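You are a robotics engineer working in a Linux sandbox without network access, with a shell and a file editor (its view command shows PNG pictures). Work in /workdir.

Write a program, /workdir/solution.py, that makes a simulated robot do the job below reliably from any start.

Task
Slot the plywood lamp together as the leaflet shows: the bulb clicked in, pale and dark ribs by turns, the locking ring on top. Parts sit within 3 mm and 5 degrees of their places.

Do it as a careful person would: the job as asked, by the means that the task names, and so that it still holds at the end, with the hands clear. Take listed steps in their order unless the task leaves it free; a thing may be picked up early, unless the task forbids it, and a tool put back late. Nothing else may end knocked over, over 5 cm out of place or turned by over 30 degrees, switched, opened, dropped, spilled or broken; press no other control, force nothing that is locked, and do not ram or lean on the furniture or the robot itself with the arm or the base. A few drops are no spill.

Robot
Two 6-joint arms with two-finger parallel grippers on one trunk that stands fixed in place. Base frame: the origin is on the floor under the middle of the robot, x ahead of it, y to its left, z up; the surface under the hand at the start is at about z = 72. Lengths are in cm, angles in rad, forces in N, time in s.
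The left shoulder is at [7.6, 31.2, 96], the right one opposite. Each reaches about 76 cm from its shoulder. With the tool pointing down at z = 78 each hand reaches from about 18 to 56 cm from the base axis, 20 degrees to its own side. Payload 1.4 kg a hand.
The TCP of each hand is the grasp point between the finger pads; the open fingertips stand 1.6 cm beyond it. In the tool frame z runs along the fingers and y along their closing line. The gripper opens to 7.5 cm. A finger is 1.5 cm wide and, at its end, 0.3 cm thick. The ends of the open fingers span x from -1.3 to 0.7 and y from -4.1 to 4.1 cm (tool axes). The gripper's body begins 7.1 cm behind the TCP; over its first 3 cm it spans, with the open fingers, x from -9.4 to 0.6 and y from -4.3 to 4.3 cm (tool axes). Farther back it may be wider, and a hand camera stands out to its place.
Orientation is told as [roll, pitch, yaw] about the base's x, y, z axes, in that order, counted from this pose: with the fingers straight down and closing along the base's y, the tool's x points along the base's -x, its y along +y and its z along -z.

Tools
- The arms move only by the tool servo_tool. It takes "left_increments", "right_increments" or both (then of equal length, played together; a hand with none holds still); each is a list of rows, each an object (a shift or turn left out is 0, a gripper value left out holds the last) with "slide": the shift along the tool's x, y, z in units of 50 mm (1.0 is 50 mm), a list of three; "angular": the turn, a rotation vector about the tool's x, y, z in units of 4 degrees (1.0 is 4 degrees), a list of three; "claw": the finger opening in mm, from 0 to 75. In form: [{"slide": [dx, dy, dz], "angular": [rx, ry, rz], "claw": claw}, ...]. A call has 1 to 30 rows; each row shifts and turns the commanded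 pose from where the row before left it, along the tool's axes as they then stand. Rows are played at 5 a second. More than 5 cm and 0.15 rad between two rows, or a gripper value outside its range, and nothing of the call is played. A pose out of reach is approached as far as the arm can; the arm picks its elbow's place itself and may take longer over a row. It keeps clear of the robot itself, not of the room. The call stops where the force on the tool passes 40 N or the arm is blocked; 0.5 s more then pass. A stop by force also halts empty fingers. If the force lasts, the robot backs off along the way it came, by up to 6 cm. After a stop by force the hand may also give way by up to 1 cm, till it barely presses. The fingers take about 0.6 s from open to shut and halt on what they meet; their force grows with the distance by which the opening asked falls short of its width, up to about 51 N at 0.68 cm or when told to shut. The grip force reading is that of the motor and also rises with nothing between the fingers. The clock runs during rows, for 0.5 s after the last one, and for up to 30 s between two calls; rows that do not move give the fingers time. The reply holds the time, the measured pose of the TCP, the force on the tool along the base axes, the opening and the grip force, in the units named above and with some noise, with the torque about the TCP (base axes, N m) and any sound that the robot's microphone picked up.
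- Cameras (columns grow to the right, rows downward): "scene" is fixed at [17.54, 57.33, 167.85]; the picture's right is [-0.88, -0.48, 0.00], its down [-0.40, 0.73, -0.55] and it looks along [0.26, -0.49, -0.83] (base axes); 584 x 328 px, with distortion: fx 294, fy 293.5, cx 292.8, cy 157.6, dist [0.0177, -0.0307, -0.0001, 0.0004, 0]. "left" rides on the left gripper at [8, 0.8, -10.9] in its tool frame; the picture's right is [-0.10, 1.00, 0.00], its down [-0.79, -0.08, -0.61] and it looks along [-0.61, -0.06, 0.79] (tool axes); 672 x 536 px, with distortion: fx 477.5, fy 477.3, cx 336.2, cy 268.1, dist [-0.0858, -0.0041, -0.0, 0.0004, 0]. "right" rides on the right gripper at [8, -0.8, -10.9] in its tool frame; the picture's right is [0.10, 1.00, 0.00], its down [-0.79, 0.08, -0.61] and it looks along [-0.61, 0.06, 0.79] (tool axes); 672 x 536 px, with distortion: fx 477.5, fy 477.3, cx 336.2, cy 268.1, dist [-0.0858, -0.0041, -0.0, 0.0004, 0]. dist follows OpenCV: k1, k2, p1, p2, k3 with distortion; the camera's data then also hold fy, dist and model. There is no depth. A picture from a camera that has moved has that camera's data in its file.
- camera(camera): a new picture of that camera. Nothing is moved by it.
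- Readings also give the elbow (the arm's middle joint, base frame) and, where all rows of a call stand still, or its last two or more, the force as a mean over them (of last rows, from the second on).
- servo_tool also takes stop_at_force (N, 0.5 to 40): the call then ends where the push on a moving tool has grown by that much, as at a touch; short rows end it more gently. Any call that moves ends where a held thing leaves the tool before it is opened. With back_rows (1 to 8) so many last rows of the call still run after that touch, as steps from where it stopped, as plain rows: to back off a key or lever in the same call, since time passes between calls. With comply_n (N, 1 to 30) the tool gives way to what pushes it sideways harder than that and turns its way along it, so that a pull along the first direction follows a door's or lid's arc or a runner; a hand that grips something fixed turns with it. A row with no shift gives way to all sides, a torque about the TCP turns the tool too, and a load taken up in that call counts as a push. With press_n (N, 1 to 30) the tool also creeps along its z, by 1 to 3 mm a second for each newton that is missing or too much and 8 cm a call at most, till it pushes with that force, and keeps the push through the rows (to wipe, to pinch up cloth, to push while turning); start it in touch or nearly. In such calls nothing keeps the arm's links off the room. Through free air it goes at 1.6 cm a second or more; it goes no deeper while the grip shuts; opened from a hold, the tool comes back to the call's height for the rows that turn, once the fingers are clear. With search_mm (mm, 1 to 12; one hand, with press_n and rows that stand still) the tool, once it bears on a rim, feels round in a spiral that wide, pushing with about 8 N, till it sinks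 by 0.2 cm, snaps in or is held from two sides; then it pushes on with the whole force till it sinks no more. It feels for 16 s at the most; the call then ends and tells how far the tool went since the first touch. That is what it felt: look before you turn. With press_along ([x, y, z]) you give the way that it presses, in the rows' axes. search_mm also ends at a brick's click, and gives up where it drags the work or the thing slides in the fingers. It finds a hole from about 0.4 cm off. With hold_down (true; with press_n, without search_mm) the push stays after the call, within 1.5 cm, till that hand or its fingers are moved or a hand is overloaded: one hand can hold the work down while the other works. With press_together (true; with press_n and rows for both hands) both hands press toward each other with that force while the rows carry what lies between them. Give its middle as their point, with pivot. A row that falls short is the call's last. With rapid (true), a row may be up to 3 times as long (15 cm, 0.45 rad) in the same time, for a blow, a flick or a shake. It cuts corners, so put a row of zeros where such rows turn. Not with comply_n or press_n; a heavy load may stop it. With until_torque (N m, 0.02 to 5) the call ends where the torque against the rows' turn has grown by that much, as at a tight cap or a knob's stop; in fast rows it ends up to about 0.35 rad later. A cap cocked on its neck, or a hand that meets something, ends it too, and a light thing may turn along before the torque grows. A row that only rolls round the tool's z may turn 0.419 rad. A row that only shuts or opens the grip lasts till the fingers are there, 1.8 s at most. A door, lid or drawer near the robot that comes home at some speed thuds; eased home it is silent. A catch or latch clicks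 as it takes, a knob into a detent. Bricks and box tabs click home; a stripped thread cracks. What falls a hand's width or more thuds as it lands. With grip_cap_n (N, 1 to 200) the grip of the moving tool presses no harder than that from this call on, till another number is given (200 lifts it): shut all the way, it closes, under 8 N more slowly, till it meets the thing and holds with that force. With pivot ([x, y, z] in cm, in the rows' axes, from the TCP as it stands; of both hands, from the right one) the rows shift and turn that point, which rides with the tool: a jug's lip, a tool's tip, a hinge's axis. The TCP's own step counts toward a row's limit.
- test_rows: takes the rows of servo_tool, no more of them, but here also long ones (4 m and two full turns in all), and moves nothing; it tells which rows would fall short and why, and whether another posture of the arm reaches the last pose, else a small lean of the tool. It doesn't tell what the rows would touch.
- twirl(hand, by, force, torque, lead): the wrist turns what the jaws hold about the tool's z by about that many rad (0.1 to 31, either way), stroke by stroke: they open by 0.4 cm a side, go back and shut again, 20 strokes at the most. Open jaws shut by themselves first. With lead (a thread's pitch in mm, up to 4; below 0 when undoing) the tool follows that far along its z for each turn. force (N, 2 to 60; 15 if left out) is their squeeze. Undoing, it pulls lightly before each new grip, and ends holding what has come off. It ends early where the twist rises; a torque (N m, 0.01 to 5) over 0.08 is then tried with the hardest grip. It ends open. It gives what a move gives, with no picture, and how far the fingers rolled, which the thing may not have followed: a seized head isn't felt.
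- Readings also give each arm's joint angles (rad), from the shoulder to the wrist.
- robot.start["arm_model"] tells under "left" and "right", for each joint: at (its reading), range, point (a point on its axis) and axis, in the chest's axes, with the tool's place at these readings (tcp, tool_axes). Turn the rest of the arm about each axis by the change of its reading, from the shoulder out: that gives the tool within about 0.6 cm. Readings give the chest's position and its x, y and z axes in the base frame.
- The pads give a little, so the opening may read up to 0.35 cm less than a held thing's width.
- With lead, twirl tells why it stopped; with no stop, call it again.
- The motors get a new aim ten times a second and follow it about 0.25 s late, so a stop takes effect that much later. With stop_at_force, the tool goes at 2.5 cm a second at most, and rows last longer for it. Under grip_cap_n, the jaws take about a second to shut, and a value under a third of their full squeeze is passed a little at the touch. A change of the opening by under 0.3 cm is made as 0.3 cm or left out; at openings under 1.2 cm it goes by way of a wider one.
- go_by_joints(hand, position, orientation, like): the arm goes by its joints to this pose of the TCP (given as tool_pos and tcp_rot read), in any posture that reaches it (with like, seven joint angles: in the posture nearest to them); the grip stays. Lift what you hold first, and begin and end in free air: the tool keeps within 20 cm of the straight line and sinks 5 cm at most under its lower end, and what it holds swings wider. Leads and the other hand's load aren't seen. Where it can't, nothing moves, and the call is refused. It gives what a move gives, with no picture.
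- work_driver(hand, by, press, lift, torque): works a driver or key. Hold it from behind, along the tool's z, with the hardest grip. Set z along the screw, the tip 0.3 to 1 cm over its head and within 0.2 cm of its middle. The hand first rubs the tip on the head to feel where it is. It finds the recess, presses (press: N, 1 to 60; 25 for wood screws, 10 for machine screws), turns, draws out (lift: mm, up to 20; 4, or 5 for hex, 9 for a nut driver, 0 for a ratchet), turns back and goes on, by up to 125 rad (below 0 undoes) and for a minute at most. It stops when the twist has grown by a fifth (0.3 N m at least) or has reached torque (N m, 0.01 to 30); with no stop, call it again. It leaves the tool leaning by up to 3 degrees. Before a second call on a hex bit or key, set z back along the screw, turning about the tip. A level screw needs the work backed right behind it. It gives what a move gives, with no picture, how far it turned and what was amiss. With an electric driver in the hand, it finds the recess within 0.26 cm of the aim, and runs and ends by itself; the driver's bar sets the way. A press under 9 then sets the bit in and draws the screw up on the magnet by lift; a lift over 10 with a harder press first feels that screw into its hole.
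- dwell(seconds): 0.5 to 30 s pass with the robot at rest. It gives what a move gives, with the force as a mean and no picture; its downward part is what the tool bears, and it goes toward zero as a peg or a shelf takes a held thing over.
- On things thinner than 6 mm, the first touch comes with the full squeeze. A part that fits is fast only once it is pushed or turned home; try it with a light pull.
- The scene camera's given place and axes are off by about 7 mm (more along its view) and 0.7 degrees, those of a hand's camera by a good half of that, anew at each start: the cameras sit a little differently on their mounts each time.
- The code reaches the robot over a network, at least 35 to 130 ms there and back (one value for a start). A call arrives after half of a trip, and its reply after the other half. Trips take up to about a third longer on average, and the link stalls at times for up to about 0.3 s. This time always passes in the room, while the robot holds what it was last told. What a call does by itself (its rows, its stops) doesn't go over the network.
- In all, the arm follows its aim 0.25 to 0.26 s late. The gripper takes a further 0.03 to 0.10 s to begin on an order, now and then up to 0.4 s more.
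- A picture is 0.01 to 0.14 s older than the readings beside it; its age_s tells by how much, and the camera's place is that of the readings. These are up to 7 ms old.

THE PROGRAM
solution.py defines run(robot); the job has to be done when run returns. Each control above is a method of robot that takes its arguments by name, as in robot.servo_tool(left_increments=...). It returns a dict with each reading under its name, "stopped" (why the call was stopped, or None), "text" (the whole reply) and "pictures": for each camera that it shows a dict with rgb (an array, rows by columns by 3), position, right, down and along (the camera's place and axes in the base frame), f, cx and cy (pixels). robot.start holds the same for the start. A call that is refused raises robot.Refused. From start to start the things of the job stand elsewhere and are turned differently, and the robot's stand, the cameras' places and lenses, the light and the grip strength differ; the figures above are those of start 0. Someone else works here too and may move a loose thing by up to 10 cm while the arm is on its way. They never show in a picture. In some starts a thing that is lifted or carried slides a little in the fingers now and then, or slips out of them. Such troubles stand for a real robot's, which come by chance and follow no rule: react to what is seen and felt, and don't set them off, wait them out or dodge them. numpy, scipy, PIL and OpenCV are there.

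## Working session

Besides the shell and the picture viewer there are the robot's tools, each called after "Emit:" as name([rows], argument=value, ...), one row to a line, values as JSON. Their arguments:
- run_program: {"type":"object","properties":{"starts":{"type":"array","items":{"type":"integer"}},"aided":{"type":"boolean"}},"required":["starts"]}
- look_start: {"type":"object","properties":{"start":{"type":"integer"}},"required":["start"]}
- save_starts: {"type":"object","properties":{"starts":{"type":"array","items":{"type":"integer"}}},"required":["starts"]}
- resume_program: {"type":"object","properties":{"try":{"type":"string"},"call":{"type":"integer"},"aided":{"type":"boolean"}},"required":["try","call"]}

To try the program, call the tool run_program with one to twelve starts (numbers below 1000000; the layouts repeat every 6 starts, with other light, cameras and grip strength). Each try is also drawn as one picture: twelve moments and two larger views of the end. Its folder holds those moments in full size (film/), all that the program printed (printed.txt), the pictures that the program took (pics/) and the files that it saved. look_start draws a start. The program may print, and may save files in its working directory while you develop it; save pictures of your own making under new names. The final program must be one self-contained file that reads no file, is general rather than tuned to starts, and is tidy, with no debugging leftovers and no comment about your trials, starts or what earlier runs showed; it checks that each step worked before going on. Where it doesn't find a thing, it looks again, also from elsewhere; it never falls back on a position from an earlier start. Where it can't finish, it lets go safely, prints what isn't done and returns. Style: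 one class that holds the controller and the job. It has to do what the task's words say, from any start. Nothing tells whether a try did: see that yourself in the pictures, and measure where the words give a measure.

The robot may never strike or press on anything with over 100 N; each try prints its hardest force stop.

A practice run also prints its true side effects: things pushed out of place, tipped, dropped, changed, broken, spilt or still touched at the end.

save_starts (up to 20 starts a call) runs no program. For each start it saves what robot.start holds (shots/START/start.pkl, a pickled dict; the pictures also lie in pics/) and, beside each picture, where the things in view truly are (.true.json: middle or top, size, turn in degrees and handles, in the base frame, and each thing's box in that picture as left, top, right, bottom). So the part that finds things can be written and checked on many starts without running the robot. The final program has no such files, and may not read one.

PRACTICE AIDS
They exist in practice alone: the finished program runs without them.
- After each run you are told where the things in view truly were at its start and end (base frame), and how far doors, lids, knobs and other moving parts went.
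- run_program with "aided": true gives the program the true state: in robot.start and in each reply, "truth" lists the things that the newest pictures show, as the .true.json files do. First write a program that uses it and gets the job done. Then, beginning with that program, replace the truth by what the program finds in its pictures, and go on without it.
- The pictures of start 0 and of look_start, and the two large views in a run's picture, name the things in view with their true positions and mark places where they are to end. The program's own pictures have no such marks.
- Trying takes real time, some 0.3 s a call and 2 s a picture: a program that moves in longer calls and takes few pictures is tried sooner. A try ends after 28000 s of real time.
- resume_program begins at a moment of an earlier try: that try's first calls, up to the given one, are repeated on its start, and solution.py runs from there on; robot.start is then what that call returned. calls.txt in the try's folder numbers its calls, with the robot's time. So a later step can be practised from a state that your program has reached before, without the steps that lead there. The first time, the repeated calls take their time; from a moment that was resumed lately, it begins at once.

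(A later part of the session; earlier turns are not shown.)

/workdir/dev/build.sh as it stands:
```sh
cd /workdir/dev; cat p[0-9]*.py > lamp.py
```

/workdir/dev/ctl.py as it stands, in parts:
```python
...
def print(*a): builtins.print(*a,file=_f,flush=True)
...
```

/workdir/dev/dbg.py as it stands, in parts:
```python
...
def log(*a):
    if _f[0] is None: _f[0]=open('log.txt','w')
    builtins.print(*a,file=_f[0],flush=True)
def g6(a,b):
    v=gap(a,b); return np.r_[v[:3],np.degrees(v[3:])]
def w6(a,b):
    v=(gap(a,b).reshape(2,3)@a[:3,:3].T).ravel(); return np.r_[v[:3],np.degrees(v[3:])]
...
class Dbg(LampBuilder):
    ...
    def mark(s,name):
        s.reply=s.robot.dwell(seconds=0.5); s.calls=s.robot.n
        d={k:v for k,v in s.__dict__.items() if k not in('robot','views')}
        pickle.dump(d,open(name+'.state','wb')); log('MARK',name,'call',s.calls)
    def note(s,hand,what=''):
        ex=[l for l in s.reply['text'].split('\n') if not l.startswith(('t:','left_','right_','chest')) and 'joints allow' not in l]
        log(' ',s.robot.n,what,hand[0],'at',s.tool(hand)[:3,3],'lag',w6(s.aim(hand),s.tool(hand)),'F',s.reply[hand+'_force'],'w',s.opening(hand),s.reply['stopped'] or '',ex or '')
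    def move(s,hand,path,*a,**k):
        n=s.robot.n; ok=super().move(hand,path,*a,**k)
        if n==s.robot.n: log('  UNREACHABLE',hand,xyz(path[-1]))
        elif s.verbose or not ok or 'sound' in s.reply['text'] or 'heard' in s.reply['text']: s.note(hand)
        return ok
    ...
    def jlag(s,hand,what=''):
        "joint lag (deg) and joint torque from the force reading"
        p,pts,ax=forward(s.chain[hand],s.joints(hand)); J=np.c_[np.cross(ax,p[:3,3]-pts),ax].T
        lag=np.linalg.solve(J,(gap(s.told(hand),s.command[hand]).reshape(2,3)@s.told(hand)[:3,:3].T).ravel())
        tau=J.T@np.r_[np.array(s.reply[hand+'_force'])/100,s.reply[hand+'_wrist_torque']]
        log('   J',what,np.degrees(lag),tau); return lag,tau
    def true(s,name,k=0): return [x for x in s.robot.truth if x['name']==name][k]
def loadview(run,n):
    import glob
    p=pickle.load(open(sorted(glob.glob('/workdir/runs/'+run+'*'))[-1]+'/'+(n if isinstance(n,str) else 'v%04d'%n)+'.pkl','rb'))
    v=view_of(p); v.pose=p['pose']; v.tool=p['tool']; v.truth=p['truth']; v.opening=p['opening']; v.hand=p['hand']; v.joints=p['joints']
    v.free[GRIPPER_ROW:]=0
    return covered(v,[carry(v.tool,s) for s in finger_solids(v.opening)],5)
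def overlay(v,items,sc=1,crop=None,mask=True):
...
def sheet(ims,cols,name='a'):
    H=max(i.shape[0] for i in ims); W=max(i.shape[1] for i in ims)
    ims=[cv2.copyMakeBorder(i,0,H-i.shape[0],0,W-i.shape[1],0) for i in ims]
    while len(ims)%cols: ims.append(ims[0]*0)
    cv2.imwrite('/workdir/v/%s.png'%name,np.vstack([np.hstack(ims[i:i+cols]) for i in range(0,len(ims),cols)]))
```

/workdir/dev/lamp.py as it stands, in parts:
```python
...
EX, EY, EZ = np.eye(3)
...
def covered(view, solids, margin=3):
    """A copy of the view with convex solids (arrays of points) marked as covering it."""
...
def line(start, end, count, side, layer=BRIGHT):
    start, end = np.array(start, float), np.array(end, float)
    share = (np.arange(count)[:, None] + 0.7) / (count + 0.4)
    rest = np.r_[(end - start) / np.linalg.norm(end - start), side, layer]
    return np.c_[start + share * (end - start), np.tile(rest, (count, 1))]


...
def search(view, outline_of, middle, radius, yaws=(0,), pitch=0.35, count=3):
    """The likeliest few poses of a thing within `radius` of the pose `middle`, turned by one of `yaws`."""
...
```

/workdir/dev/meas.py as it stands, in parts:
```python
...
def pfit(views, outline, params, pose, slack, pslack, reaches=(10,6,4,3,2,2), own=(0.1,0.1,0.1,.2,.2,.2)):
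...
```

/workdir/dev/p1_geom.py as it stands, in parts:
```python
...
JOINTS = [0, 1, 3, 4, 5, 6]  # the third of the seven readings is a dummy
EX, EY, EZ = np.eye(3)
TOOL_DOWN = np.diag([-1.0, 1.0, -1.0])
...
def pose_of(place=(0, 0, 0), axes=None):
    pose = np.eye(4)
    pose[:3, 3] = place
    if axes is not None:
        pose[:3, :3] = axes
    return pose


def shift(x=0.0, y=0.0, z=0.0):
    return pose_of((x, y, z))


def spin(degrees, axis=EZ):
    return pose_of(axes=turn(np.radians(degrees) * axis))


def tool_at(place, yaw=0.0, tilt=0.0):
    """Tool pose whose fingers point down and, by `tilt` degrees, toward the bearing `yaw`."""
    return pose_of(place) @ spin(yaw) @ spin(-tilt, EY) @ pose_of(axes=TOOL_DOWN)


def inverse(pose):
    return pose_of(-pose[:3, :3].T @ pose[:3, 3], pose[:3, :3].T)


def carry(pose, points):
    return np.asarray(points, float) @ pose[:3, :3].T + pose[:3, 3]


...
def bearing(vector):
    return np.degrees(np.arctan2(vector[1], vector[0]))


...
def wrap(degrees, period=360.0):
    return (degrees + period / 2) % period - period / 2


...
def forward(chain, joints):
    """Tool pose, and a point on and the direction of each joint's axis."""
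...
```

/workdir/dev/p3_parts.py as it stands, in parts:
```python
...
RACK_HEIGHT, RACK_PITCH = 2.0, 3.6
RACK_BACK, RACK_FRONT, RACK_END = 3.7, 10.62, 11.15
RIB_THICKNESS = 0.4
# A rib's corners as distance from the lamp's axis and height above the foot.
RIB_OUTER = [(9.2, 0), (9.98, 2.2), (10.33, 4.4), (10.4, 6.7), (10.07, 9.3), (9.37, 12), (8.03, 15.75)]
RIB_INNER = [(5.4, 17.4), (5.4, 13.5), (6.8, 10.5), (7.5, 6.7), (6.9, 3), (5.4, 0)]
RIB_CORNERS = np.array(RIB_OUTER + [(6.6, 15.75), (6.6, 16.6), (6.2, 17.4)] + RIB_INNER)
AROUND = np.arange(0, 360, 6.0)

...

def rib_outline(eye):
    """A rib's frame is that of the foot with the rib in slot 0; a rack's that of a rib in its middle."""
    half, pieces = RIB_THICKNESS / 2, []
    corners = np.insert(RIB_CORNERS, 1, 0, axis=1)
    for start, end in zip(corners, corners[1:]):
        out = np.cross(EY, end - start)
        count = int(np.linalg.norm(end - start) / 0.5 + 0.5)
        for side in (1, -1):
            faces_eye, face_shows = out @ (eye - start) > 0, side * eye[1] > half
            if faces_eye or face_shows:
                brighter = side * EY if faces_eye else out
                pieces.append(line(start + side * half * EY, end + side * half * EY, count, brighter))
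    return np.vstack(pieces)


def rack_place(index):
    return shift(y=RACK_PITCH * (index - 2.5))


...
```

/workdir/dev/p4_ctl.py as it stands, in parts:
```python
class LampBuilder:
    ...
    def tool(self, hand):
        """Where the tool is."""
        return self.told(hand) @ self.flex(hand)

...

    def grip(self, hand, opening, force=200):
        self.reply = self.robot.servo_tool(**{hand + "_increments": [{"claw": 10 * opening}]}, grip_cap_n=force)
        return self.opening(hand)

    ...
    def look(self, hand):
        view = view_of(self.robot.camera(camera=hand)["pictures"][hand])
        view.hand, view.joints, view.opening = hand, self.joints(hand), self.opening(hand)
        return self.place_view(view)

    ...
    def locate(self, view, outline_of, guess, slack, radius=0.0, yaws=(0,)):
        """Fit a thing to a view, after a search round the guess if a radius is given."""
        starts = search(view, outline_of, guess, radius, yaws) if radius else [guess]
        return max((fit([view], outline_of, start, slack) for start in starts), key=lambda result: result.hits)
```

```bash
cd /workdir; cut -c1-260 runs/007_start0/log.txt; python3 - <<'E'
import sys; sys.path.insert(0,'dev')
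from dbg import *
sheet([overlay(loadview('007',n),[],mask=False) for n in ['gripped','hover2','side1','side2']],2)
E
```

```text
1.585797619764391 14 [array([ 1.06,  1.69, -1.03,  2.14,  3.95, -3.17, -0.46, -0.07,  0.33, -0.76]), array([ 0.62,  0.33, -0.41,  0.69,  1.17, -0.08,  0.01,  0.25,  0.42, -1.07])] [43.49 -4.24 74.4  -1.73  0.  ] 28.73475980758667
MARK cal call 32
rack [ 54.2   26.07  73.56 167.34   0.6 ] 261 0.9 [54.75 25.45 74.  ]
rack [ 0.06  0.13  0.08 -0.09  0.16  0.04] 147 0.8305084745762712
rack [ 0.    0.07 -0.02 -0.02  0.02 -0.07] 107 0.7642857142857142
rib [-0.   -0.02  0.   -0.08 -0.    0.07] 66 0.9705882352941176
   miss [ 0.28 -0.23 -0.03 -0.04 -0.41  0.08]
   J  [ 0.18  0.49 -0.54 -0.32  0.27  0.19] [-0.   -0.29  0.08  0.05  0.01 -0.02]
   miss [-0.14 -0.02 -0.13  0.15  0.15  0.15]
   J  [ 0.33  0.53 -0.37 -0.33  0.55  0.34] [-0.16 -0.05  0.19  0.11  0.06 -0.04]
   miss [-0.14  0.06  0.01  0.13  0.18 -0.2 ]
   J  [ 0.28  0.34 -0.23 -0.05  0.42  0.13] [ 0.22 -0.18 -0.03  0.01 -0.1   0.01]
   miss [-0.09  0.08  0.03 -0.04  0.09 -0.13]
   J  [ 0.13  0.14 -0.03  0.04  0.17 -0.  ] [-0.36 -0.07  0.32  0.17  0.12 -0.02]
   miss [-0.09  0.08  0.03 -0.04  0.08 -0.13]
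MARK pre call 43
  44 grip l at [50.82 17.4  79.6 ] lag [ 0.09  0.01  0.05 -0.17 -0.3   0.09] F [-0.4, 0.2, 1.5] w 0.32  
   J  [ 0.07 -0.   -0.11  0.44  0.04 -0.08] [ 0.   -0.51 -0.21 -0.04 -0.04 -0.01]
   miss [-0.04  0.04  0.05  0.01  0.19 -0.09]
  46  l at [50.78 17.41 79.7 ] lag [ 0.05  0.02 -0.34 -0.08 -0.18  0.18] F [0.8, -0.3, -2.2] w 0.32  
   J  [ 0.02 -0.62 -0.22  1.04 -0.1  -0.12] [ 0.04  0.78  0.29  0.08 -0.   -0.01]
  47  l at [50.66 17.45 80.17] lag [-0.07  0.05 -0.38 -0.06 -0.01  0.23] F [1.8, -0.8, 0.3] w 0.32  
   J  [ 0.01 -0.49 -0.42  0.94 -0.13 -0.19] [ 0.12 -0.46 -0.87 -0.46 -0.05  0.03]
  48  l at [50.56 17.43 80.61] lag [-0.17  0.03 -0.44  0.05  0.27  0.2 ] F [-0.4, -0.2, -1.9] w 0.32  
   J  [-0.07 -0.48 -0.39  0.6  -0.18 -0.19] [ 0.17  0.86  0.7   0.3  -0.03 -0.05]
  49  l at [50.57 17.5  80.98] lag [-0.16  0.1  -0.57  0.07  0.38  0.14] F [0.3, 0.4, -1.2] w 0.32  
   J  [ 0.06 -0.69 -0.36  0.67 -0.04 -0.08] [-0.23  0.52  0.32  0.14  0.08 -0.  ]
  50  l at [50.41 17.54 81.99] lag [-0.32  0.14 -0.56  0.18  0.66  0.23] F [0.3, 0.1, -1.0] w 0.32  
   J  [ 0.02 -0.43 -0.52  0.27 -0.15 -0.14] [-0.08  0.39  0.21  0.07  0.06 -0.03]
{'name': 'pale rib', 'centre': [56.7, 34.2, 81.9], 'size': [5.1, 0.4, 18.9], 'yaw': 166.0, 'tilt': 0, 'foot_top_z': [72.5, 91.4]} {'name': 'pale rib', 'centre': [52.2, 16.7, 83.7], 'size': [5.1, 0.4, 18.9], 'yaw': 167.0, 'tilt': 0, 'foot_top_z': [74.3, 93.2]}
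  52  l at [42.97 19.43 84.33] lag [-0.03  0.21 -0.35  0.29  0.65  0.09] F [0.7, -0.6, 1.4] w 0.32  
slot yaw 148.26883890705741
  53  l at [35.47  0.71 85.56] lag [-0.12  0.06  0.15 -0.31 -0.1   0.24] F [-0.8, 1.0, 0.1] w 0.32  
MARK hover call 55
{'name': 'pale rib', 'centre': [56.7, 34.2, 81.9], 'size': [5.1, 0.4, 18.9], 'yaw': 166.0, 'tilt': 0, 'foot_top_z': [72.5, 91.4]} {'name': 'pale rib', 'centre': [37.4, 4.3, 84.3], 'size': [5.1, 0.4, 18.9], 'yaw': 154.0, 'tilt': 8, 'foot_top_z': [74.6, 93.9]}
MARK hover2 call 63
```

View /workdir/v/a.png

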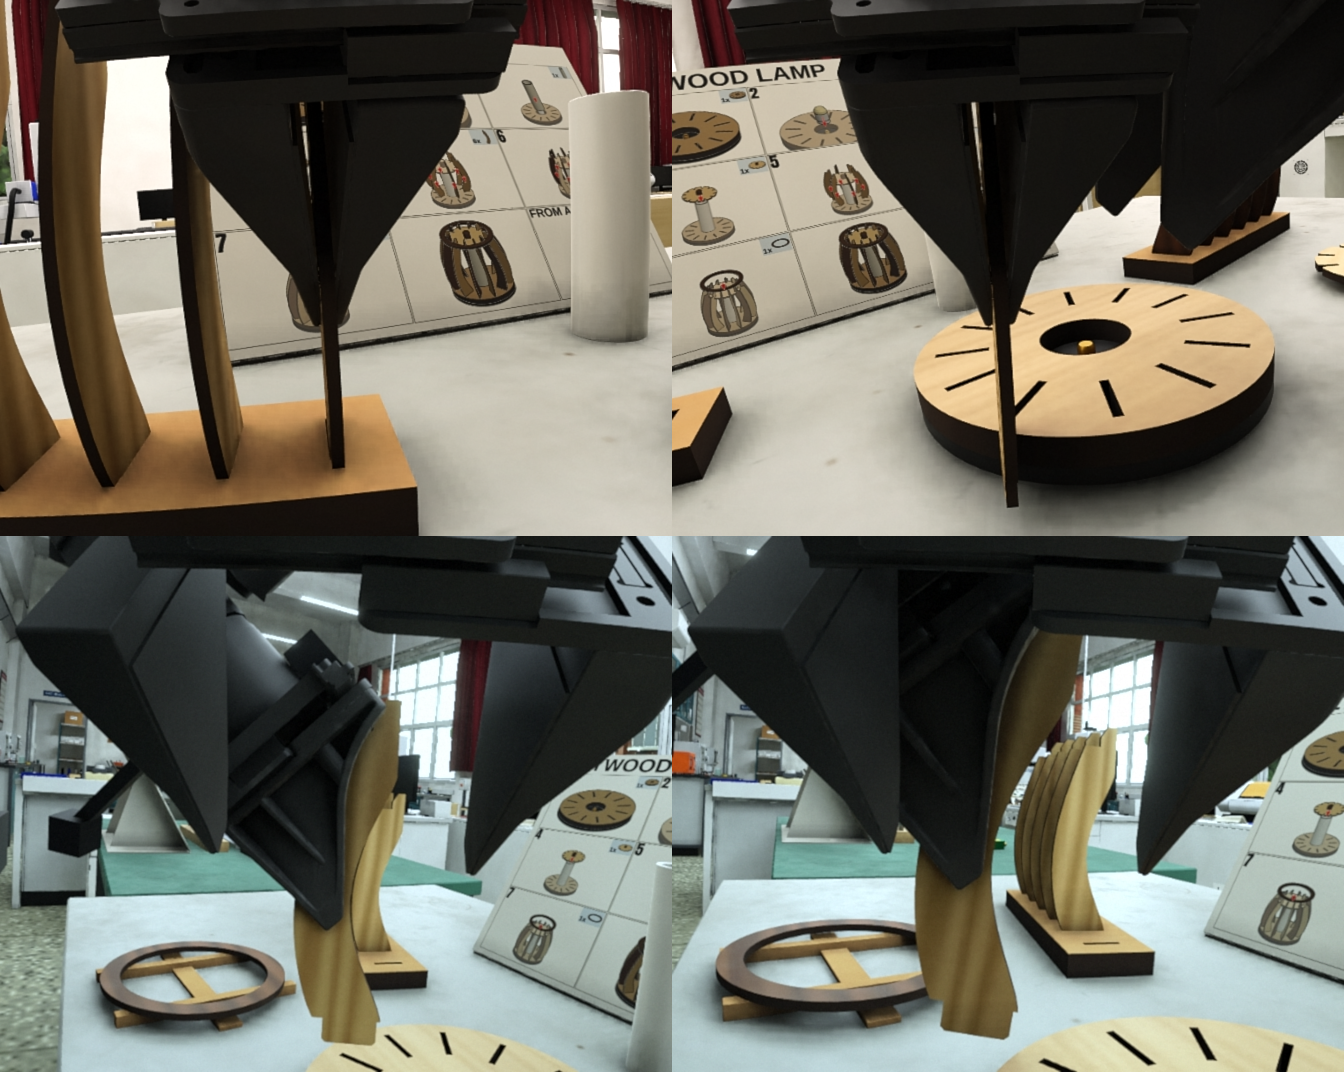

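```bash
cd /workdir; tail -12 runs/007_start0/calls.txt | cut -c1-200; python3 - <<'E'
import sys; sys.path.insert(0,'dev')
from dbg import *
a=overlay(loadview('007','side2'),[],5,(310,10,140,130),mask=False)
b=overlay(loadview('007','hover5'),[],3,(230,0,230,216),mask=False)
sheet([a,b],2)
E
```

```text
52 64.2 s servo_tool
53 66.8 s servo_tool
54 67.0 s camera
55 68.1 s dwell
56 71.7 s servo_tool
57 71.8 s camera
58 74.2 s servo_tool
59 74.3 s camera
60 75.6 s servo_tool
61 75.7 s camera
62 75.8 s camera
63 76.9 s dwell
```

View /workdir/v/a.png

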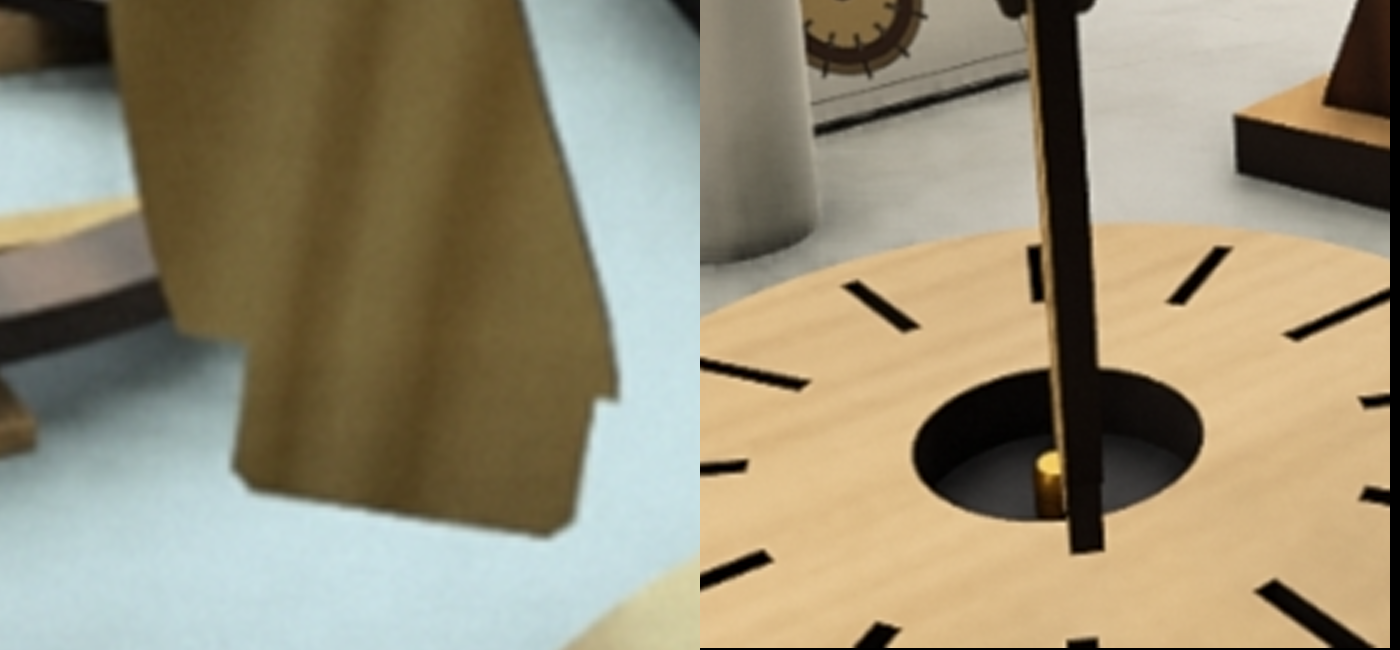

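```bash
cd /workdir; cat > /tmp/w/m4.py <<'E'
import sys; sys.path.insert(0,'/workdir/dev')
from meas import *
IH=[0,1.2,2.4,4,5.5,7,8.5,10,11.5,12.5,13.5,14.5,17.4]
def prof(p):
    half,depth,ch,bo=p[:4]; o=p[4:7]; inner=p[7:7+len(IH)]
    return [(o[2],6.7),(o[1],4.4),(o[0],2.2),(bo,0),(6.9+half,0),(6.9+half,-depth+ch),(6.9+half-ch,-depth),(6.9-half+ch,-depth),(6.9-half,-depth+ch),(6.9-half,0)]+list(zip(inner,IH))+[(inner[-1]+.5,17.4)]
def rib(p,eye):
    c=np.insert(np.array(prof(p))[::-1],1,0,axis=1); pcs=[]
    c0=np.insert(np.array(prof(p0))[::-1],1,0,axis=1)
    for a,b,a0,b0 in zip(c,c[1:],c0,c0[1:]):
        out=np.cross(EY,b-a); s=np.sign(eye[1]); y=(-s if np.cross(EY,b0-a0)@(eye-a0)>0 else s)*.2
        pcs.append(line(a+y*EY,b+y*EY,int(np.linalg.norm(b0-a0)/.2+1),out))
    return np.vstack(pcs)
p0=np.array([1.45,1.5,.2,9.1,9.9,10.25,10.3,5.2,5.7,6.5,7.1,7.4,7.5,7.3,6.9,6.2,5.7,5.3,5.2,5.2])
ims=[]
for n in('side1','side2'):
    v=loadview('007',n); t=[x for x in v.truth if x['name']=='pale rib'][5]; print(t)
    from scipy.optimize import least_squares
    best=None
    for pit in (-8,-4,0,4,8):
      for dz in np.arange(-1,1.1,.3):
        g=pose_of(t['centre'])@spin(t['yaw'])@spin(pit,EY)@shift(-7.8,0,-7.95+dz)
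        g=search(v,lambda e:rib(p0,e),g,1.5,[0],.2,1)[0]
        r=fit([v],lambda e:rib(p0,e),g,(1,1,1,6,3,1),(12,8,5,3,2))
        if best is None or r.hits>best.hits: best=r
    p,P=pfit([v],rib,p0,best.pose,(1,1,1,6,3,1),[.2,.2,.1,.3,.2,.2,.2]+[.5]*len(IH),reaches=(12,8,6,4,3,2,2))
    ims.append(overlay(v,[(lambda e:rib(p,e),P[0])],2,(230,10,260,420),mask=False))
sheet(ims,2)
E
python3 /tmp/w/m4.py
```

```text
{'name': 'pale rib', 'centre': [37.0, -0.4, 87.1], 'size': [5.1, 0.4, 18.9], 'yaw': 148.0, 'tilt': 1, 'foot_top_z': [77.6, 96.6]}
params [1.508, 1.513, 0.206, 9.088, 9.806, 10.201, 10.27, 5.197, 5.6, 6.22, 6.751, 7.099, 7.223, 7.081, 6.73, 6.214, 5.421, 4.659, 5.383, 5.427] pose [ 43.4   -3.87  79.11 148.55   6.02] hits 151 / 174 med 0.14
{'name': 'pale rib', 'centre': [37.4, 4.3, 84.3], 'size': [5.1, 0.4, 18.9], 'yaw': 154.0, 'tilt': 8, 'foot_top_z': [74.6, 93.9]}
params [1.482, 1.429, 0.196, 9.086, 9.824, 10.203, 10.283, 5.201, 5.667, 6.228, 6.884, 7.268, 7.393, 7.175, 6.711, 6.087, 4.936, 5.068, 5.196, 5.525] pose [ 43.42   2.44  75.41 154.55  10.35] hits 139 / 158 med 0.11
```

View /workdir/v/a.png

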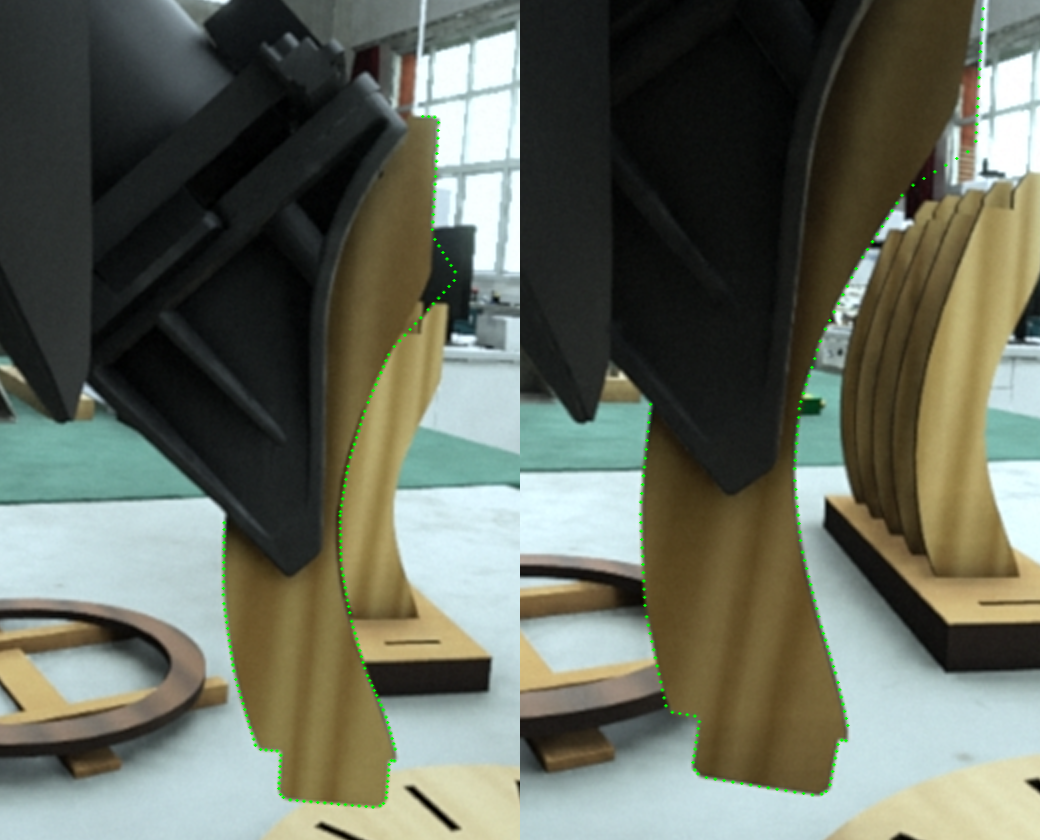

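```bash
cd /workdir
python3 - <<'E'
s=open('dev/p3_parts.py').read()
s=s.replace("3.7, 10.62, 11.15","3.6, 10.52, 11.15")
i=s.index('RIB_OUTER ='); j=s.index('AROUND =')
s=s[:i]+'''RIB_TAB = [(5.2, 0), (5.4, 0), (5.4, -1.3), (5.6, -1.5), (8.2, -1.5), (8.4, -1.3), (8.4, 0), (9.1, 0)]
RIB_BODY = [(9.1, 0), (9.85, 2.2), (10.22, 4.4), (10.3, 6.7), (9.97, 9.3), (9.27, 12), (7.93, 15.75), (6.6, 15.75),
            (6.6, 16.6), (6.1, 17.4), (5.2, 17.4), (5.2, 13.5), (6.15, 11.5), (6.95, 9.2), (7.3, 7), (7.1, 5.2),
            (6.3, 2.5), (5.2, 0)]
'''+s[j:]
i=s.index('def rib_outline'); j=s.index('def rack_place')
s=s[:i]+'''def rib_outline(eye, tab=False):
    """A rib's frame is that of the foot with the rib in slot 0; a rack's that of a rib in its middle."""
    half, pieces = RIB_THICKNESS / 2, []
    corners = np.insert(RIB_TAB[:-1] * tab + RIB_BODY, 1, 0, axis=1).astype(float)
    for start, end in zip(corners, corners[1:]):
        out = np.cross(EY, end - start)
        count = int(np.linalg.norm(end - start) / 0.4 + 0.5)
        for side in (1, -1):
            faces_eye, face_shows = out @ (eye - start) > 0, side * eye[1] > half
            if faces_eye or face_shows:
                brighter = side * EY if faces_eye else out
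                pieces.append(line(start + side * half * EY, end + side * half * EY, count, brighter))
    for corner in corners[[4, 5] if tab else [0]]:
        ray = (corner - eye)[[0, 2]]
        if not tab or (ray[1] / ray[0] > 1) == (corner[0] < 8.3):
            pieces.append(line(corner - 0.15 * EY, corner + 0.15 * EY, 4, -EZ))
    return np.vstack(pieces)


def rib_solids(pose):
    """Convex pieces that a rib is made of."""
    pieces = (RIB_TAB[1:-1], RIB_BODY[:4] + RIB_BODY[-4:], RIB_BODY[3:-3])
    return [carry(pose, [(r, y, h) for r, h in piece for y in (-0.2, 0.2)]) for piece in pieces]


'''+s[j:]
open('dev/p3_parts.py','w').write(s)
E
sh dev/build.sh
cat > solution.py <<'E'
import sys; sys.path.insert(0,'/workdir/dev')
from dbg import *
def run(robot):
    c=Dbg(robot,'007_start0/hover'); h='right'
    for tilt,yaw in((35,-20),(10,-20)):
        g=tool_at((33,-44,73.5),yaw,tilt)
        c.move(h,[shift(z=8)@g,g],claw=0,rest=2); c.jlag(h)
        for d in ((0,0,-2),(0,0,-4),(0,0,-7),(0,2,-7),(0,-2,-7),(2,0,-7),(-2,0,-7),(0,0,-10),(0,0,-4),(0,0,1)):
            c.move(h,[shift(*d)@g],step=.7,rest=4); c.jlag(h,d)
E
```

```text
(no output)
```

Emit:
resume_program(try="007_start0", call=55, aided=true)

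```text
start 0: the program ran to its end; ended at 107 s after 22 calls; force stops 17, the hardest at 57 N; side effects: sl pale5 is still touched; picture: runs/008_start0/film.png
truly, at the start (base frame, cm): lamp foot middle [43.8, -4.6, 73.2], turned -92.0 degrees; diffuser tube middle [62.9, -6.5, 80.0], turned -101.0 degrees; notched wheel middle [36.1, -30.0, 73.7], turned -76.0 degrees; pale rib middle [56.8, 34.2, 81.9], turned 167.0 degrees; pale rib middle [56.0, 30.7, 81.9], turned 167.0 degrees; pale rib middle [55.1, 27.2, 81.9], turned 167.0 degrees; pale rib middle [54.3, 23.7, 81.9], turned 167.0 degrees; pale rib middle [53.5, 20.2, 81.9], turned 167.0 degrees; pale rib middle [52.7, 16.7, 81.9], turned 167.0 degrees; dark rib middle [51.6, -22.4, 81.9], turned -172.0 degrees; dark rib middle [52.1, -25.9, 81.9], turned -172.0 degrees; dark rib middle [52.7, -29.5, 81.9], turned -172.0 degrees; dark rib middle [53.2, -33.1, 81.9], turned -172.0 degrees; dark rib middle [53.7, -36.6, 81.9], turned -172.0 degrees; dark rib middle [54.2, -40.2, 81.9], turned -172.0 degrees; locking ring middle [34.5, 20.8, 73.3], turned -83.0 degrees
truly, at the end (base frame, cm): lamp foot middle [43.8, -4.6, 73.2], turned -92.0 degrees; diffuser tube middle [62.9, -6.5, 80.0], turned -101.0 degrees; notched wheel middle [36.1, -30.0, 73.7], turned -76.0 degrees; pale rib middle [56.7, 34.2, 81.9], turned 166.0 degrees; pale rib middle [55.9, 30.7, 81.9], turned 166.0 degrees; pale rib middle [55.0, 27.2, 81.9], turned 166.0 degrees; pale rib middle [54.1, 23.7, 81.9], turned 166.0 degrees; pale rib middle [53.2, 20.2, 81.9], turned 166.0 degrees; pale rib middle [37.0, -0.4, 87.1], turned 148.0 degrees; dark rib middle [51.6, -22.4, 81.9], turned -172.0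 degrees; dark rib middle [52.1, -25.9, 81.9], turned -172.0 degrees; dark rib middle [52.7, -29.5, 81.9], turned -172.0 degrees; dark rib middle [53.2, -33.1, 81.9], turned -172.0 degrees; dark rib middle [53.7, -36.6, 81.9], turned -172.0 degrees; dark rib middle [54.2, -40.2, 81.9], turned -172.0 degrees; locking ring middle [34.5, 20.8, 73.3], turned -83.0 degrees
```

```bash
cd /workdir; cut -c1-330 runs/008_start0/log.txt
```

```text
  56  r at [ 33.2  -44.1   73.85] lag [ 0.2  -0.1   0.35 -0.16 -0.31  0.06] F [0.2, -0.2, 1.0] w 0.0  
   J  [-0.    0.8   0.23 -0.69  0.05  0.04] [-0.05 -0.33 -0.29 -0.15  0.02  0.01]
  57  r at [ 33.11 -43.79  73.61] lag [0. 0. 0. 0. 0. 0.] F [-2.0, 1.0, 1.9] w 0.0 stopped in row 4 (right hand): the force on the tool passed its limit at 48 N (the readings are from after the stop); the commanded pose is now the measured one ['stops so far: 1, the hardest at 48 N', 'stopped in row 4 (right hand): the force on 
   J (0, 0, -2) [ 0. -0. -0.  0. -0. -0.] [ 0.06 -0.11  0.63  0.22 -0.05 -0.06]
  58  r at [ 33.   -43.71  73.59] lag [0. 0. 0. 0. 0. 0.] F [-1.2, 1.8, 3.9] w 0.0 stopped in row 4 (right hand): the force on the tool passed its limit at 51 N (the readings are from after the stop); the commanded pose is now the measured one ['stops so far: 2, the hardest at 51 N', 'stopped in row 4 (right hand): the force on 
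   J (0, 0, -4) [ 0. -0. -0.  0. -0. -0.] [ 0.32 -0.58  0.31  0.11 -0.19  0.05]
  59  r at [ 32.84 -43.55  73.58] lag [0. 0. 0. 0. 0. 0.] F [-1.9, 2.2, 4.6] w 0.0 stopped in row 4 (right hand): the force on the tool passed its limit at 50 N (the readings are from after the stop); the commanded pose is now the measured one ['stops so far: 3, the hardest at 51 N', 'stopped in row 4 (right hand): the force on 
   J (0, 0, -7) [ 0. -0. -0.  0. -0. -0.] [ 0.33 -0.61  0.55  0.2  -0.2   0.06]
  60  r at [ 32.64 -43.42  73.58] lag [0. 0. 0. 0. 0. 0.] F [-1.1, 1.3, 4.1] w 0.0 stopped in row 4 (right hand): the force on the tool passed its limit at 51 N (the readings are from after the stop); the commanded pose is now the measured one ['stops so far: 4, the hardest at 51 N', 'stopped in row 4 (right hand): the force on 
   J (0, 2, -7) [ 0. -0. -0.  0. -0. -0.] [ 0.15 -0.74  0.1  -0.05 -0.06  0.03]
  61  r at [ 32.54 -43.4   73.57] lag [0. 0. 0. 0. 0. 0.] F [-0.4, 1.4, 2.2] w 0.0 stopped in row 3 (right hand): the force on the tool passed its limit at 49 N (the readings are from after the stop); the commanded pose is now the measured one ['stops so far: 5, the hardest at 51 N', 'stopped in row 3 (right hand): the force on 
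   J (0, -2, -7) [ 0. -0. -0.  0. -0. -0.] [ 0.34 -0.3   0.19  0.06 -0.22  0.05]
  62  r at [ 32.45 -43.27  73.63] lag [0. 0. 0. 0. 0. 0.] F [-0.6, -0.7, 0.0] w 0.0 stopped in row 4 (right hand): the force on the tool passed its limit at 57 N (the readings are from after the stop); the commanded pose is now the measured one ['stops so far: 6, the hardest at 57 N', 'stopped in row 4 (right hand): the force on
   J (2, 0, -7) [ 0. -0. -0.  0. -0. -0.] [-0.26 -0.01  0.03 -0.01  0.13 -0.04]
  63  r at [ 32.37 -43.34  73.57] lag [0. 0. 0. 0. 0. 0.] F [0.5, -0.4, 1.7] w 0.0 stopped in row 4 (right hand): the force on the tool passed its limit at 48 N (the readings are from after the stop); the commanded pose is now the measured one ['stops so far: 7, the hardest at 57 N', 'stopped in row 4 (right hand): the force on 
   J (-2, 0, -7) [ 0. -0. -0.  0. -0. -0.] [-0.04 -0.57 -0.53 -0.29 -0.02  0.01]
  64  r at [ 32.3  -43.27  73.56] lag [0. 0. 0. 0. 0. 0.] F [-0.5, 1.1, 3.5] w 0.0 stopped in row 3 (right hand): the force on the tool passed its limit at 52 N (the readings are from after the stop); the commanded pose is now the measured one ['stops so far: 8, the hardest at 57 N', 'stopped in row 3 (right hand): the force on 
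   J (0, 0, -10) [ 0. -0. -0.  0. -0. -0.] [ 0.19 -0.62  0.01 -0.07 -0.13  0.06]
  65  r at [ 32.36 -43.19  73.62] lag [0. 0. 0. 0. 0. 0.] F [-0.4, -0.6, 0.9] w 0.0 stopped in row 4 (right hand): the force on the tool passed its limit at 55 N (the readings are from after the stop); the commanded pose is now the measured one ['stops so far: 9, the hardest at 57 N', 'stopped in row 4 (right hand): the force on
   J (0, 0, -4) [ 0. -0. -0.  0. -0. -0.] [-0.21 -0.27 -0.17 -0.13  0.09 -0.03]
  66  r at [ 32.81 -43.91  74.06] lag [-0.19  0.09 -0.44 -0.3   0.49 -0.24] F [-0.3, -0.1, -0.5] w 0.0  ['stops so far: 9, the hardest at 57 N']
   J (0, 0, 1) [-0.37 -1.1  -0.27  1.11 -0.76 -0.2 ] [-0.05  0.17  0.18  0.08 -0.03  0.02]
  67  r at [ 32.95 -44.15  73.61] lag [-0.05 -0.15  0.11 -0.46  0.13 -0.21] F [0.9, 0.4, 4.5] w 0.0  ['stops so far: 9, the hardest at 57 N']
   J  [ 0.03  0.24 -0.03 -0.1  -0.49 -0.08] [ 0.28 -1.39 -0.91 -0.12 -0.15 -0.  ]
  68  r at [ 32.94 -44.17  73.47] lag [-0.06 -0.17  1.97 -0.37  0.38 -0.09] F [-4.8, 2.1, 22.2] w 0.0  ['stops so far: 9, the hardest at 57 N']
   J (0, 0, -2) [ 0.05  3.62  0.64 -4.43 -0.5   0.05] [-0.12 -5.13 -0.88  1.32  0.12  0.02]
  69  r at [ 32.52 -43.89  73.74] lag [0. 0. 0. 0. 0. 0.] F [0.6, 0.2, 1.9] w 0.0 stopped in row 5 (right hand): the force on the tool passed its limit at 41 N (the readings are from after the stop); the commanded pose is now the measured one ['stops so far: 10, the hardest at 57 N', 'stopped in row 5 (right hand): the force on 
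   J (0, 0, -4) [ 0. -0. -0.  0. -0. -0.] [ 0.12 -0.57 -0.4  -0.02 -0.11  0.05]
  70  r at [ 32.63 -44.02  73.76] lag [0. 0. 0. 0. 0. 0.] F [0.2, -0.2, 2.1] w 0.0 stopped in row 8 (right hand): the force on the tool passed its limit at 44 N (the readings are from after the stop); the commanded pose is now the measured one ['stops so far: 11, the hardest at 57 N', 'stopped in row 8 (right hand): the force on
   J (0, 0, -7) [ 0. -0. -0.  0. -0. -0.] [-0.05 -0.55 -0.32  0.06  0.01  0.02]
  71  r at [ 32.67 -44.02  73.73] lag [0. 0. 0. 0. 0. 0.] F [-0.6, 0.2, 0.9] w 0.0 stopped in row 8 (right hand): the force on the tool passed its limit at 48 N (the readings are from after the stop); the commanded pose is now the measured one ['stops so far: 12, the hardest at 57 N', 'stopped in row 8 (right hand): the force on
   J (0, 2, -7) [ 0. -0. -0.  0. -0. -0.] [-0.04 -0.08  0.18  0.19  0.    0.01]
  72  r at [ 32.63 -44.13  73.75] lag [0. 0. 0. 0. 0. 0.] F [0.8, -0.4, 0.8] w 0.0 stopped in row 8 (right hand): the force on the tool passed its limit at 44 N (the readings are from after the stop); the commanded pose is now the measured one ['stops so far: 13, the hardest at 57 N', 'stopped in row 8 (right hand): the force on
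   J (0, -2, -7) [ 0. -0. -0.  0. -0. -0.] [ 0.02 -0.39 -0.47 -0.17 -0.03 -0.01]
  73  r at [ 32.8  -44.16  73.74] lag [0. 0. 0. 0. 0. 0.] F [1.1, -0.5, 1.6] w 0.0 stopped in row 8 (right hand): the force on the tool passed its limit at 44 N (the readings are from after the stop); the commanded pose is now the measured one ['stops so far: 14, the hardest at 57 N', 'stopped in row 8 (right hand): the force on
   J (2, 0, -7) [ 0. -0. -0.  0. -0. -0.] [ 0.02 -0.68 -0.7  -0.21  0.01 -0.  ]
  74  r at [ 32.68 -44.26  73.74] lag [0. 0. 0. 0. 0. 0.] F [-0.4, 0.5, 1.6] w 0.0 stopped in row 8 (right hand): the force on the tool passed its limit at 48 N (the readings are from after the stop); the commanded pose is now the measured one ['stops so far: 15, the hardest at 57 N', 'stopped in row 8 (right hand): the force on
   J (-2, 0, -7) [ 0. -0. -0.  0. -0. -0.] [ 0.09 -0.25  0.11  0.24 -0.06  0.01]
  75  r at [ 32.71 -44.19  73.78] lag [0. 0. 0. 0. 0. 0.] F [0.5, 0.1, 0.6] w 0.0 stopped in row 8 (right hand): the force on the tool passed its limit at 44 N (the readings are from after the stop); the commanded pose is now the measured one ['stops so far: 16, the hardest at 57 N', 'stopped in row 8 (right hand): the force on 
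   J (0, 0, -10) [ 0. -0. -0.  0. -0. -0.] [ 0.09 -0.17 -0.17  0.   -0.07  0.03]
  76  r at [ 32.73 -44.19  73.78] lag [0. 0. 0. 0. 0. 0.] F [0.1, -0.9, 1.0] w 0.0 stopped in row 8 (right hand): the force on the tool passed its limit at 46 N (the readings are from after the stop); the commanded pose is now the measured one ['stops so far: 17, the hardest at 57 N', 'stopped in row 8 (right hand): the force on
   J (0, 0, -4) [ 0. -0. -0.  0. -0. -0.] [-0.25 -0.33 -0.3  -0.04  0.14 -0.01]
  77  r at [ 33.34 -44.35  73.68] lag [ 0.34 -0.36 -0.82 -1.04 -0.94  0.04] F [0.3, -0.3, 0.2] w 0.0  ['stops so far: 17, the hardest at 57 N']
   J (0, 0, 1) [ 0.02 -1.47 -0.41  3.19 -0.46  0.16] [-0.06 -0.15 -0.22 -0.11  0.03  0.01]
```

```bash
cd /workdir
python3 - <<'E'
s=open('dev/p4_ctl.py').read()
s=s.replace('''    def grip(self''','''    def pushing(self, hand, goal, point, force):
        """The aim with which the soft arm, held at `goal`, pushes with `force` (N) at `point`."""
        joints = self.joints(hand)
        pose, points, axes = forward(self.chain[hand], joints)
        torques = np.cross(axes, point - points) @ force / 100
        return forward(self.chain[hand], joints + torques / STIFFNESS)[0] @ inverse(pose) @ goal

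    def grip(self''')
open('dev/p4_ctl.py','w').write(s)
s=open('dev/p1_geom.py').read()
s=s.replace("EX, EY, EZ =","STIFFNESS = np.array([80.0, 80, 80, 15, 12, 12])  # of the joints, N m per rad\nEX, EY, EZ =")
open('dev/p1_geom.py','w').write(s)
s=open('dev/dbg.py').read()
s=s.replace("and 'joints allow' not in l]","and 'joints allow' not in l and not l.startswith(('stops so far','stopped in'))]").replace("s.reply['stopped'] or ''","(s.reply['stopped'] or '')[:90]")
open('dev/dbg.py','w').write(s)
E
sh dev/build.sh
cat > solution.py <<'E'
import sys; sys.path.insert(0,'/workdir/dev')
from dbg import *
GRIP=tool_at((9.3,0,6.0),180,45)
def run(robot):
    c=Dbg(robot,'007_start0/hover'); h='right'; c.verbose=False
    g=tool_at((36,-45,73.4),-20,30)
    c.move(h,[shift(z=8)@g,shift(z=1)@g],claw=0,rest=1); c.move(h,[g],step=.3,rest=2); g=c.tool(h); tip=carry(g,[0,0,1.6])
    for f in ((0,0,-4),(0,0,-10),(0,4,-10),(0,-4,-10),(4,0,-10),(-4,0,-10),(0,0,-18),(0,0,0)):
        c.move(h,[c.pushing(h,g,tip,np.array(f))],step=.7,twist=2,rest=6); c.jlag(h,f); log('      F',c.reply[h+'_force'],'moved',w6(g,c.tool(h)))
    c.move(h,[shift(z=8)@g])
    h='left'
    yaw=wrap(bearing(c.foot[:2,0])-135,30)+135
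    slot=pose_of(c.foot[:3,3])@spin(yaw); held=inverse(GRIP)
    def see(slot,held):
        v=c.look(h)
        r=c.locate(v,lambda e:rib_outline(e,True),v.tool@held@GRIP@inverse(GRIP),(.05,.05,.05,.3,.2,.3)); 
        f=c.locate(covered(v,rib_solids(r.pose)),foot_outline,slot,(1,1,1,1,1,2),1.0)
        log('see foot',g6(slot,f.pose),f.hits,round(f.share,2),'rib',g6(held,inverse(v.tool)@r.pose),r.hits,round(r.share,2))
        return f.pose,inverse(v.tool)@r.pose
    TAB=shift(6.9,0,-1.5)
    def where(s=''): log('   ',s,g6(slot@shift(6.9),c.tool(h)@held@TAB),c.reply[h+'_force'])
    def at(x,y,z,pitch=0,roll=0,f=0):
        rib=slot@shift(6.9+x,y,z)@spin(pitch,EY)@spin(roll,EX)@inverse(TAB)
        return c.pushing(h,rib@inverse(held),carry(rib,[6.9,0,-1.5]),-f*EZ)
    c.move(h,[at(0,0,.8)],rest=1); slot,held=see(slot,held); c.move(h,[at(0,0,.8)],rest=1); where()
    c.mark('low')
    for y0,pitch,f in((.2,0,1.5),(-.2,0,1.5),(.2,3,1.5),(-.2,3,1.5),(0,0,1.5)):
        log('TRIAL',y0,pitch,f)
        c.move(h,[at(0,y0,.5,pitch)],step=.5,rest=1); where('over')
        c.move(h,[at(0,y0,0,pitch),at(0,y0,-.1,pitch,0,f)],step=.25,rest=1); where('down')
        for y in np.sign(y0 or 1)*np.array([0,-.2,-.4,-.6,-.8,0,.4,.8]):
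            c.move(h,[at(0,y,-.1,pitch,0,f)],step=.07,rest=1); where('y%.1f'%y)
            if g6(slot@shift(6.9),c.tool(h)@held@TAB)[2]<-.3: break
        c.move(h,[at(0,0,-.4,0,0,f),at(0,0,-1.5,0,0,f)],step=.3,twist=1,rest=1); where('home'); t=c.true('pale rib',5); c.look(h); t=c.true('pale rib',5); log(t['centre'],t['tilt'],c.true('lamp foot')['centre'],c.true('lamp foot')['yaw'])
        c.move(h,[at(0,0,1.2)],step=.3,rest=1); where('up'); slot,held=see(slot,held)
E
```

```text
(no output)
```

Emit:
resume_program(try="007_start0", call=55, aided=true)

```text
start 0: the program ran to its end; ended at 192 s after 73 calls; force stops 0; side effects: sl pale5 is still touched; picture: runs/009_start0/film.png
truly, at the start (base frame, cm): lamp foot middle [43.8, -4.6, 73.2], turned -92.0 degrees; diffuser tube middle [62.9, -6.5, 80.0], turned -101.0 degrees; notched wheel middle [36.1, -30.0, 73.7], turned -76.0 degrees; pale rib middle [56.8, 34.2, 81.9], turned 167.0 degrees; pale rib middle [56.0, 30.7, 81.9], turned 167.0 degrees; pale rib middle [55.1, 27.2, 81.9], turned 167.0 degrees; pale rib middle [54.3, 23.7, 81.9], turned 167.0 degrees; pale rib middle [53.5, 20.2, 81.9], turned 167.0 degrees; pale rib middle [52.7, 16.7, 81.9], turned 167.0 degrees; dark rib middle [51.6, -22.4, 81.9], turned -172.0 degrees; dark rib middle [52.1, -25.9, 81.9], turned -172.0 degrees; dark rib middle [52.7, -29.5, 81.9], turned -172.0 degrees; dark rib middle [53.2, -33.1, 81.9], turned -172.0 degrees; dark rib middle [53.7, -36.6, 81.9], turned -172.0 degrees; dark rib middle [54.2, -40.2, 81.9], turned -172.0 degrees; locking ring middle [34.5, 20.8, 73.3], turned -83.0 degrees
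truly, at the end (base frame, cm): lamp foot middle [43.8, -4.6, 73.2], turned -92.0 degrees; diffuser tube middle [62.9, -6.5, 80.0], turned -101.0 degrees; notched wheel middle [36.1, -30.0, 73.7], turned -76.0 degrees; pale rib middle [56.7, 34.2, 81.9], turned 166.0 degrees; pale rib middle [55.9, 30.7, 81.9], turned 166.0 degrees; pale rib middle [55.0, 27.2, 81.9], turned 166.0 degrees; pale rib middle [54.1, 23.7, 81.9], turned 166.0 degrees; pale rib middle [53.2, 20.2, 81.9], turned 166.0 degrees; pale rib middle [37.3, -0.1, 84.1], turned 149.0 degrees; dark rib middle [51.6, -22.4, 81.9], turned -172.0 degrees; dark rib middle [52.1, -25.9, 81.9], turned -172.0 degrees; dark rib middle [52.7, -29.5, 81.9], turned -172.0 degrees; dark rib middle [53.2, -33.1, 81.9], turned -172.0 degrees; dark rib middle [53.7, -36.6, 81.9], turned -172.0 degrees; dark rib middle [54.2, -40.2, 81.9], turned -172.0 degrees; locking ring middle [34.5, 20.8, 73.3], turned -83.0 degrees
```

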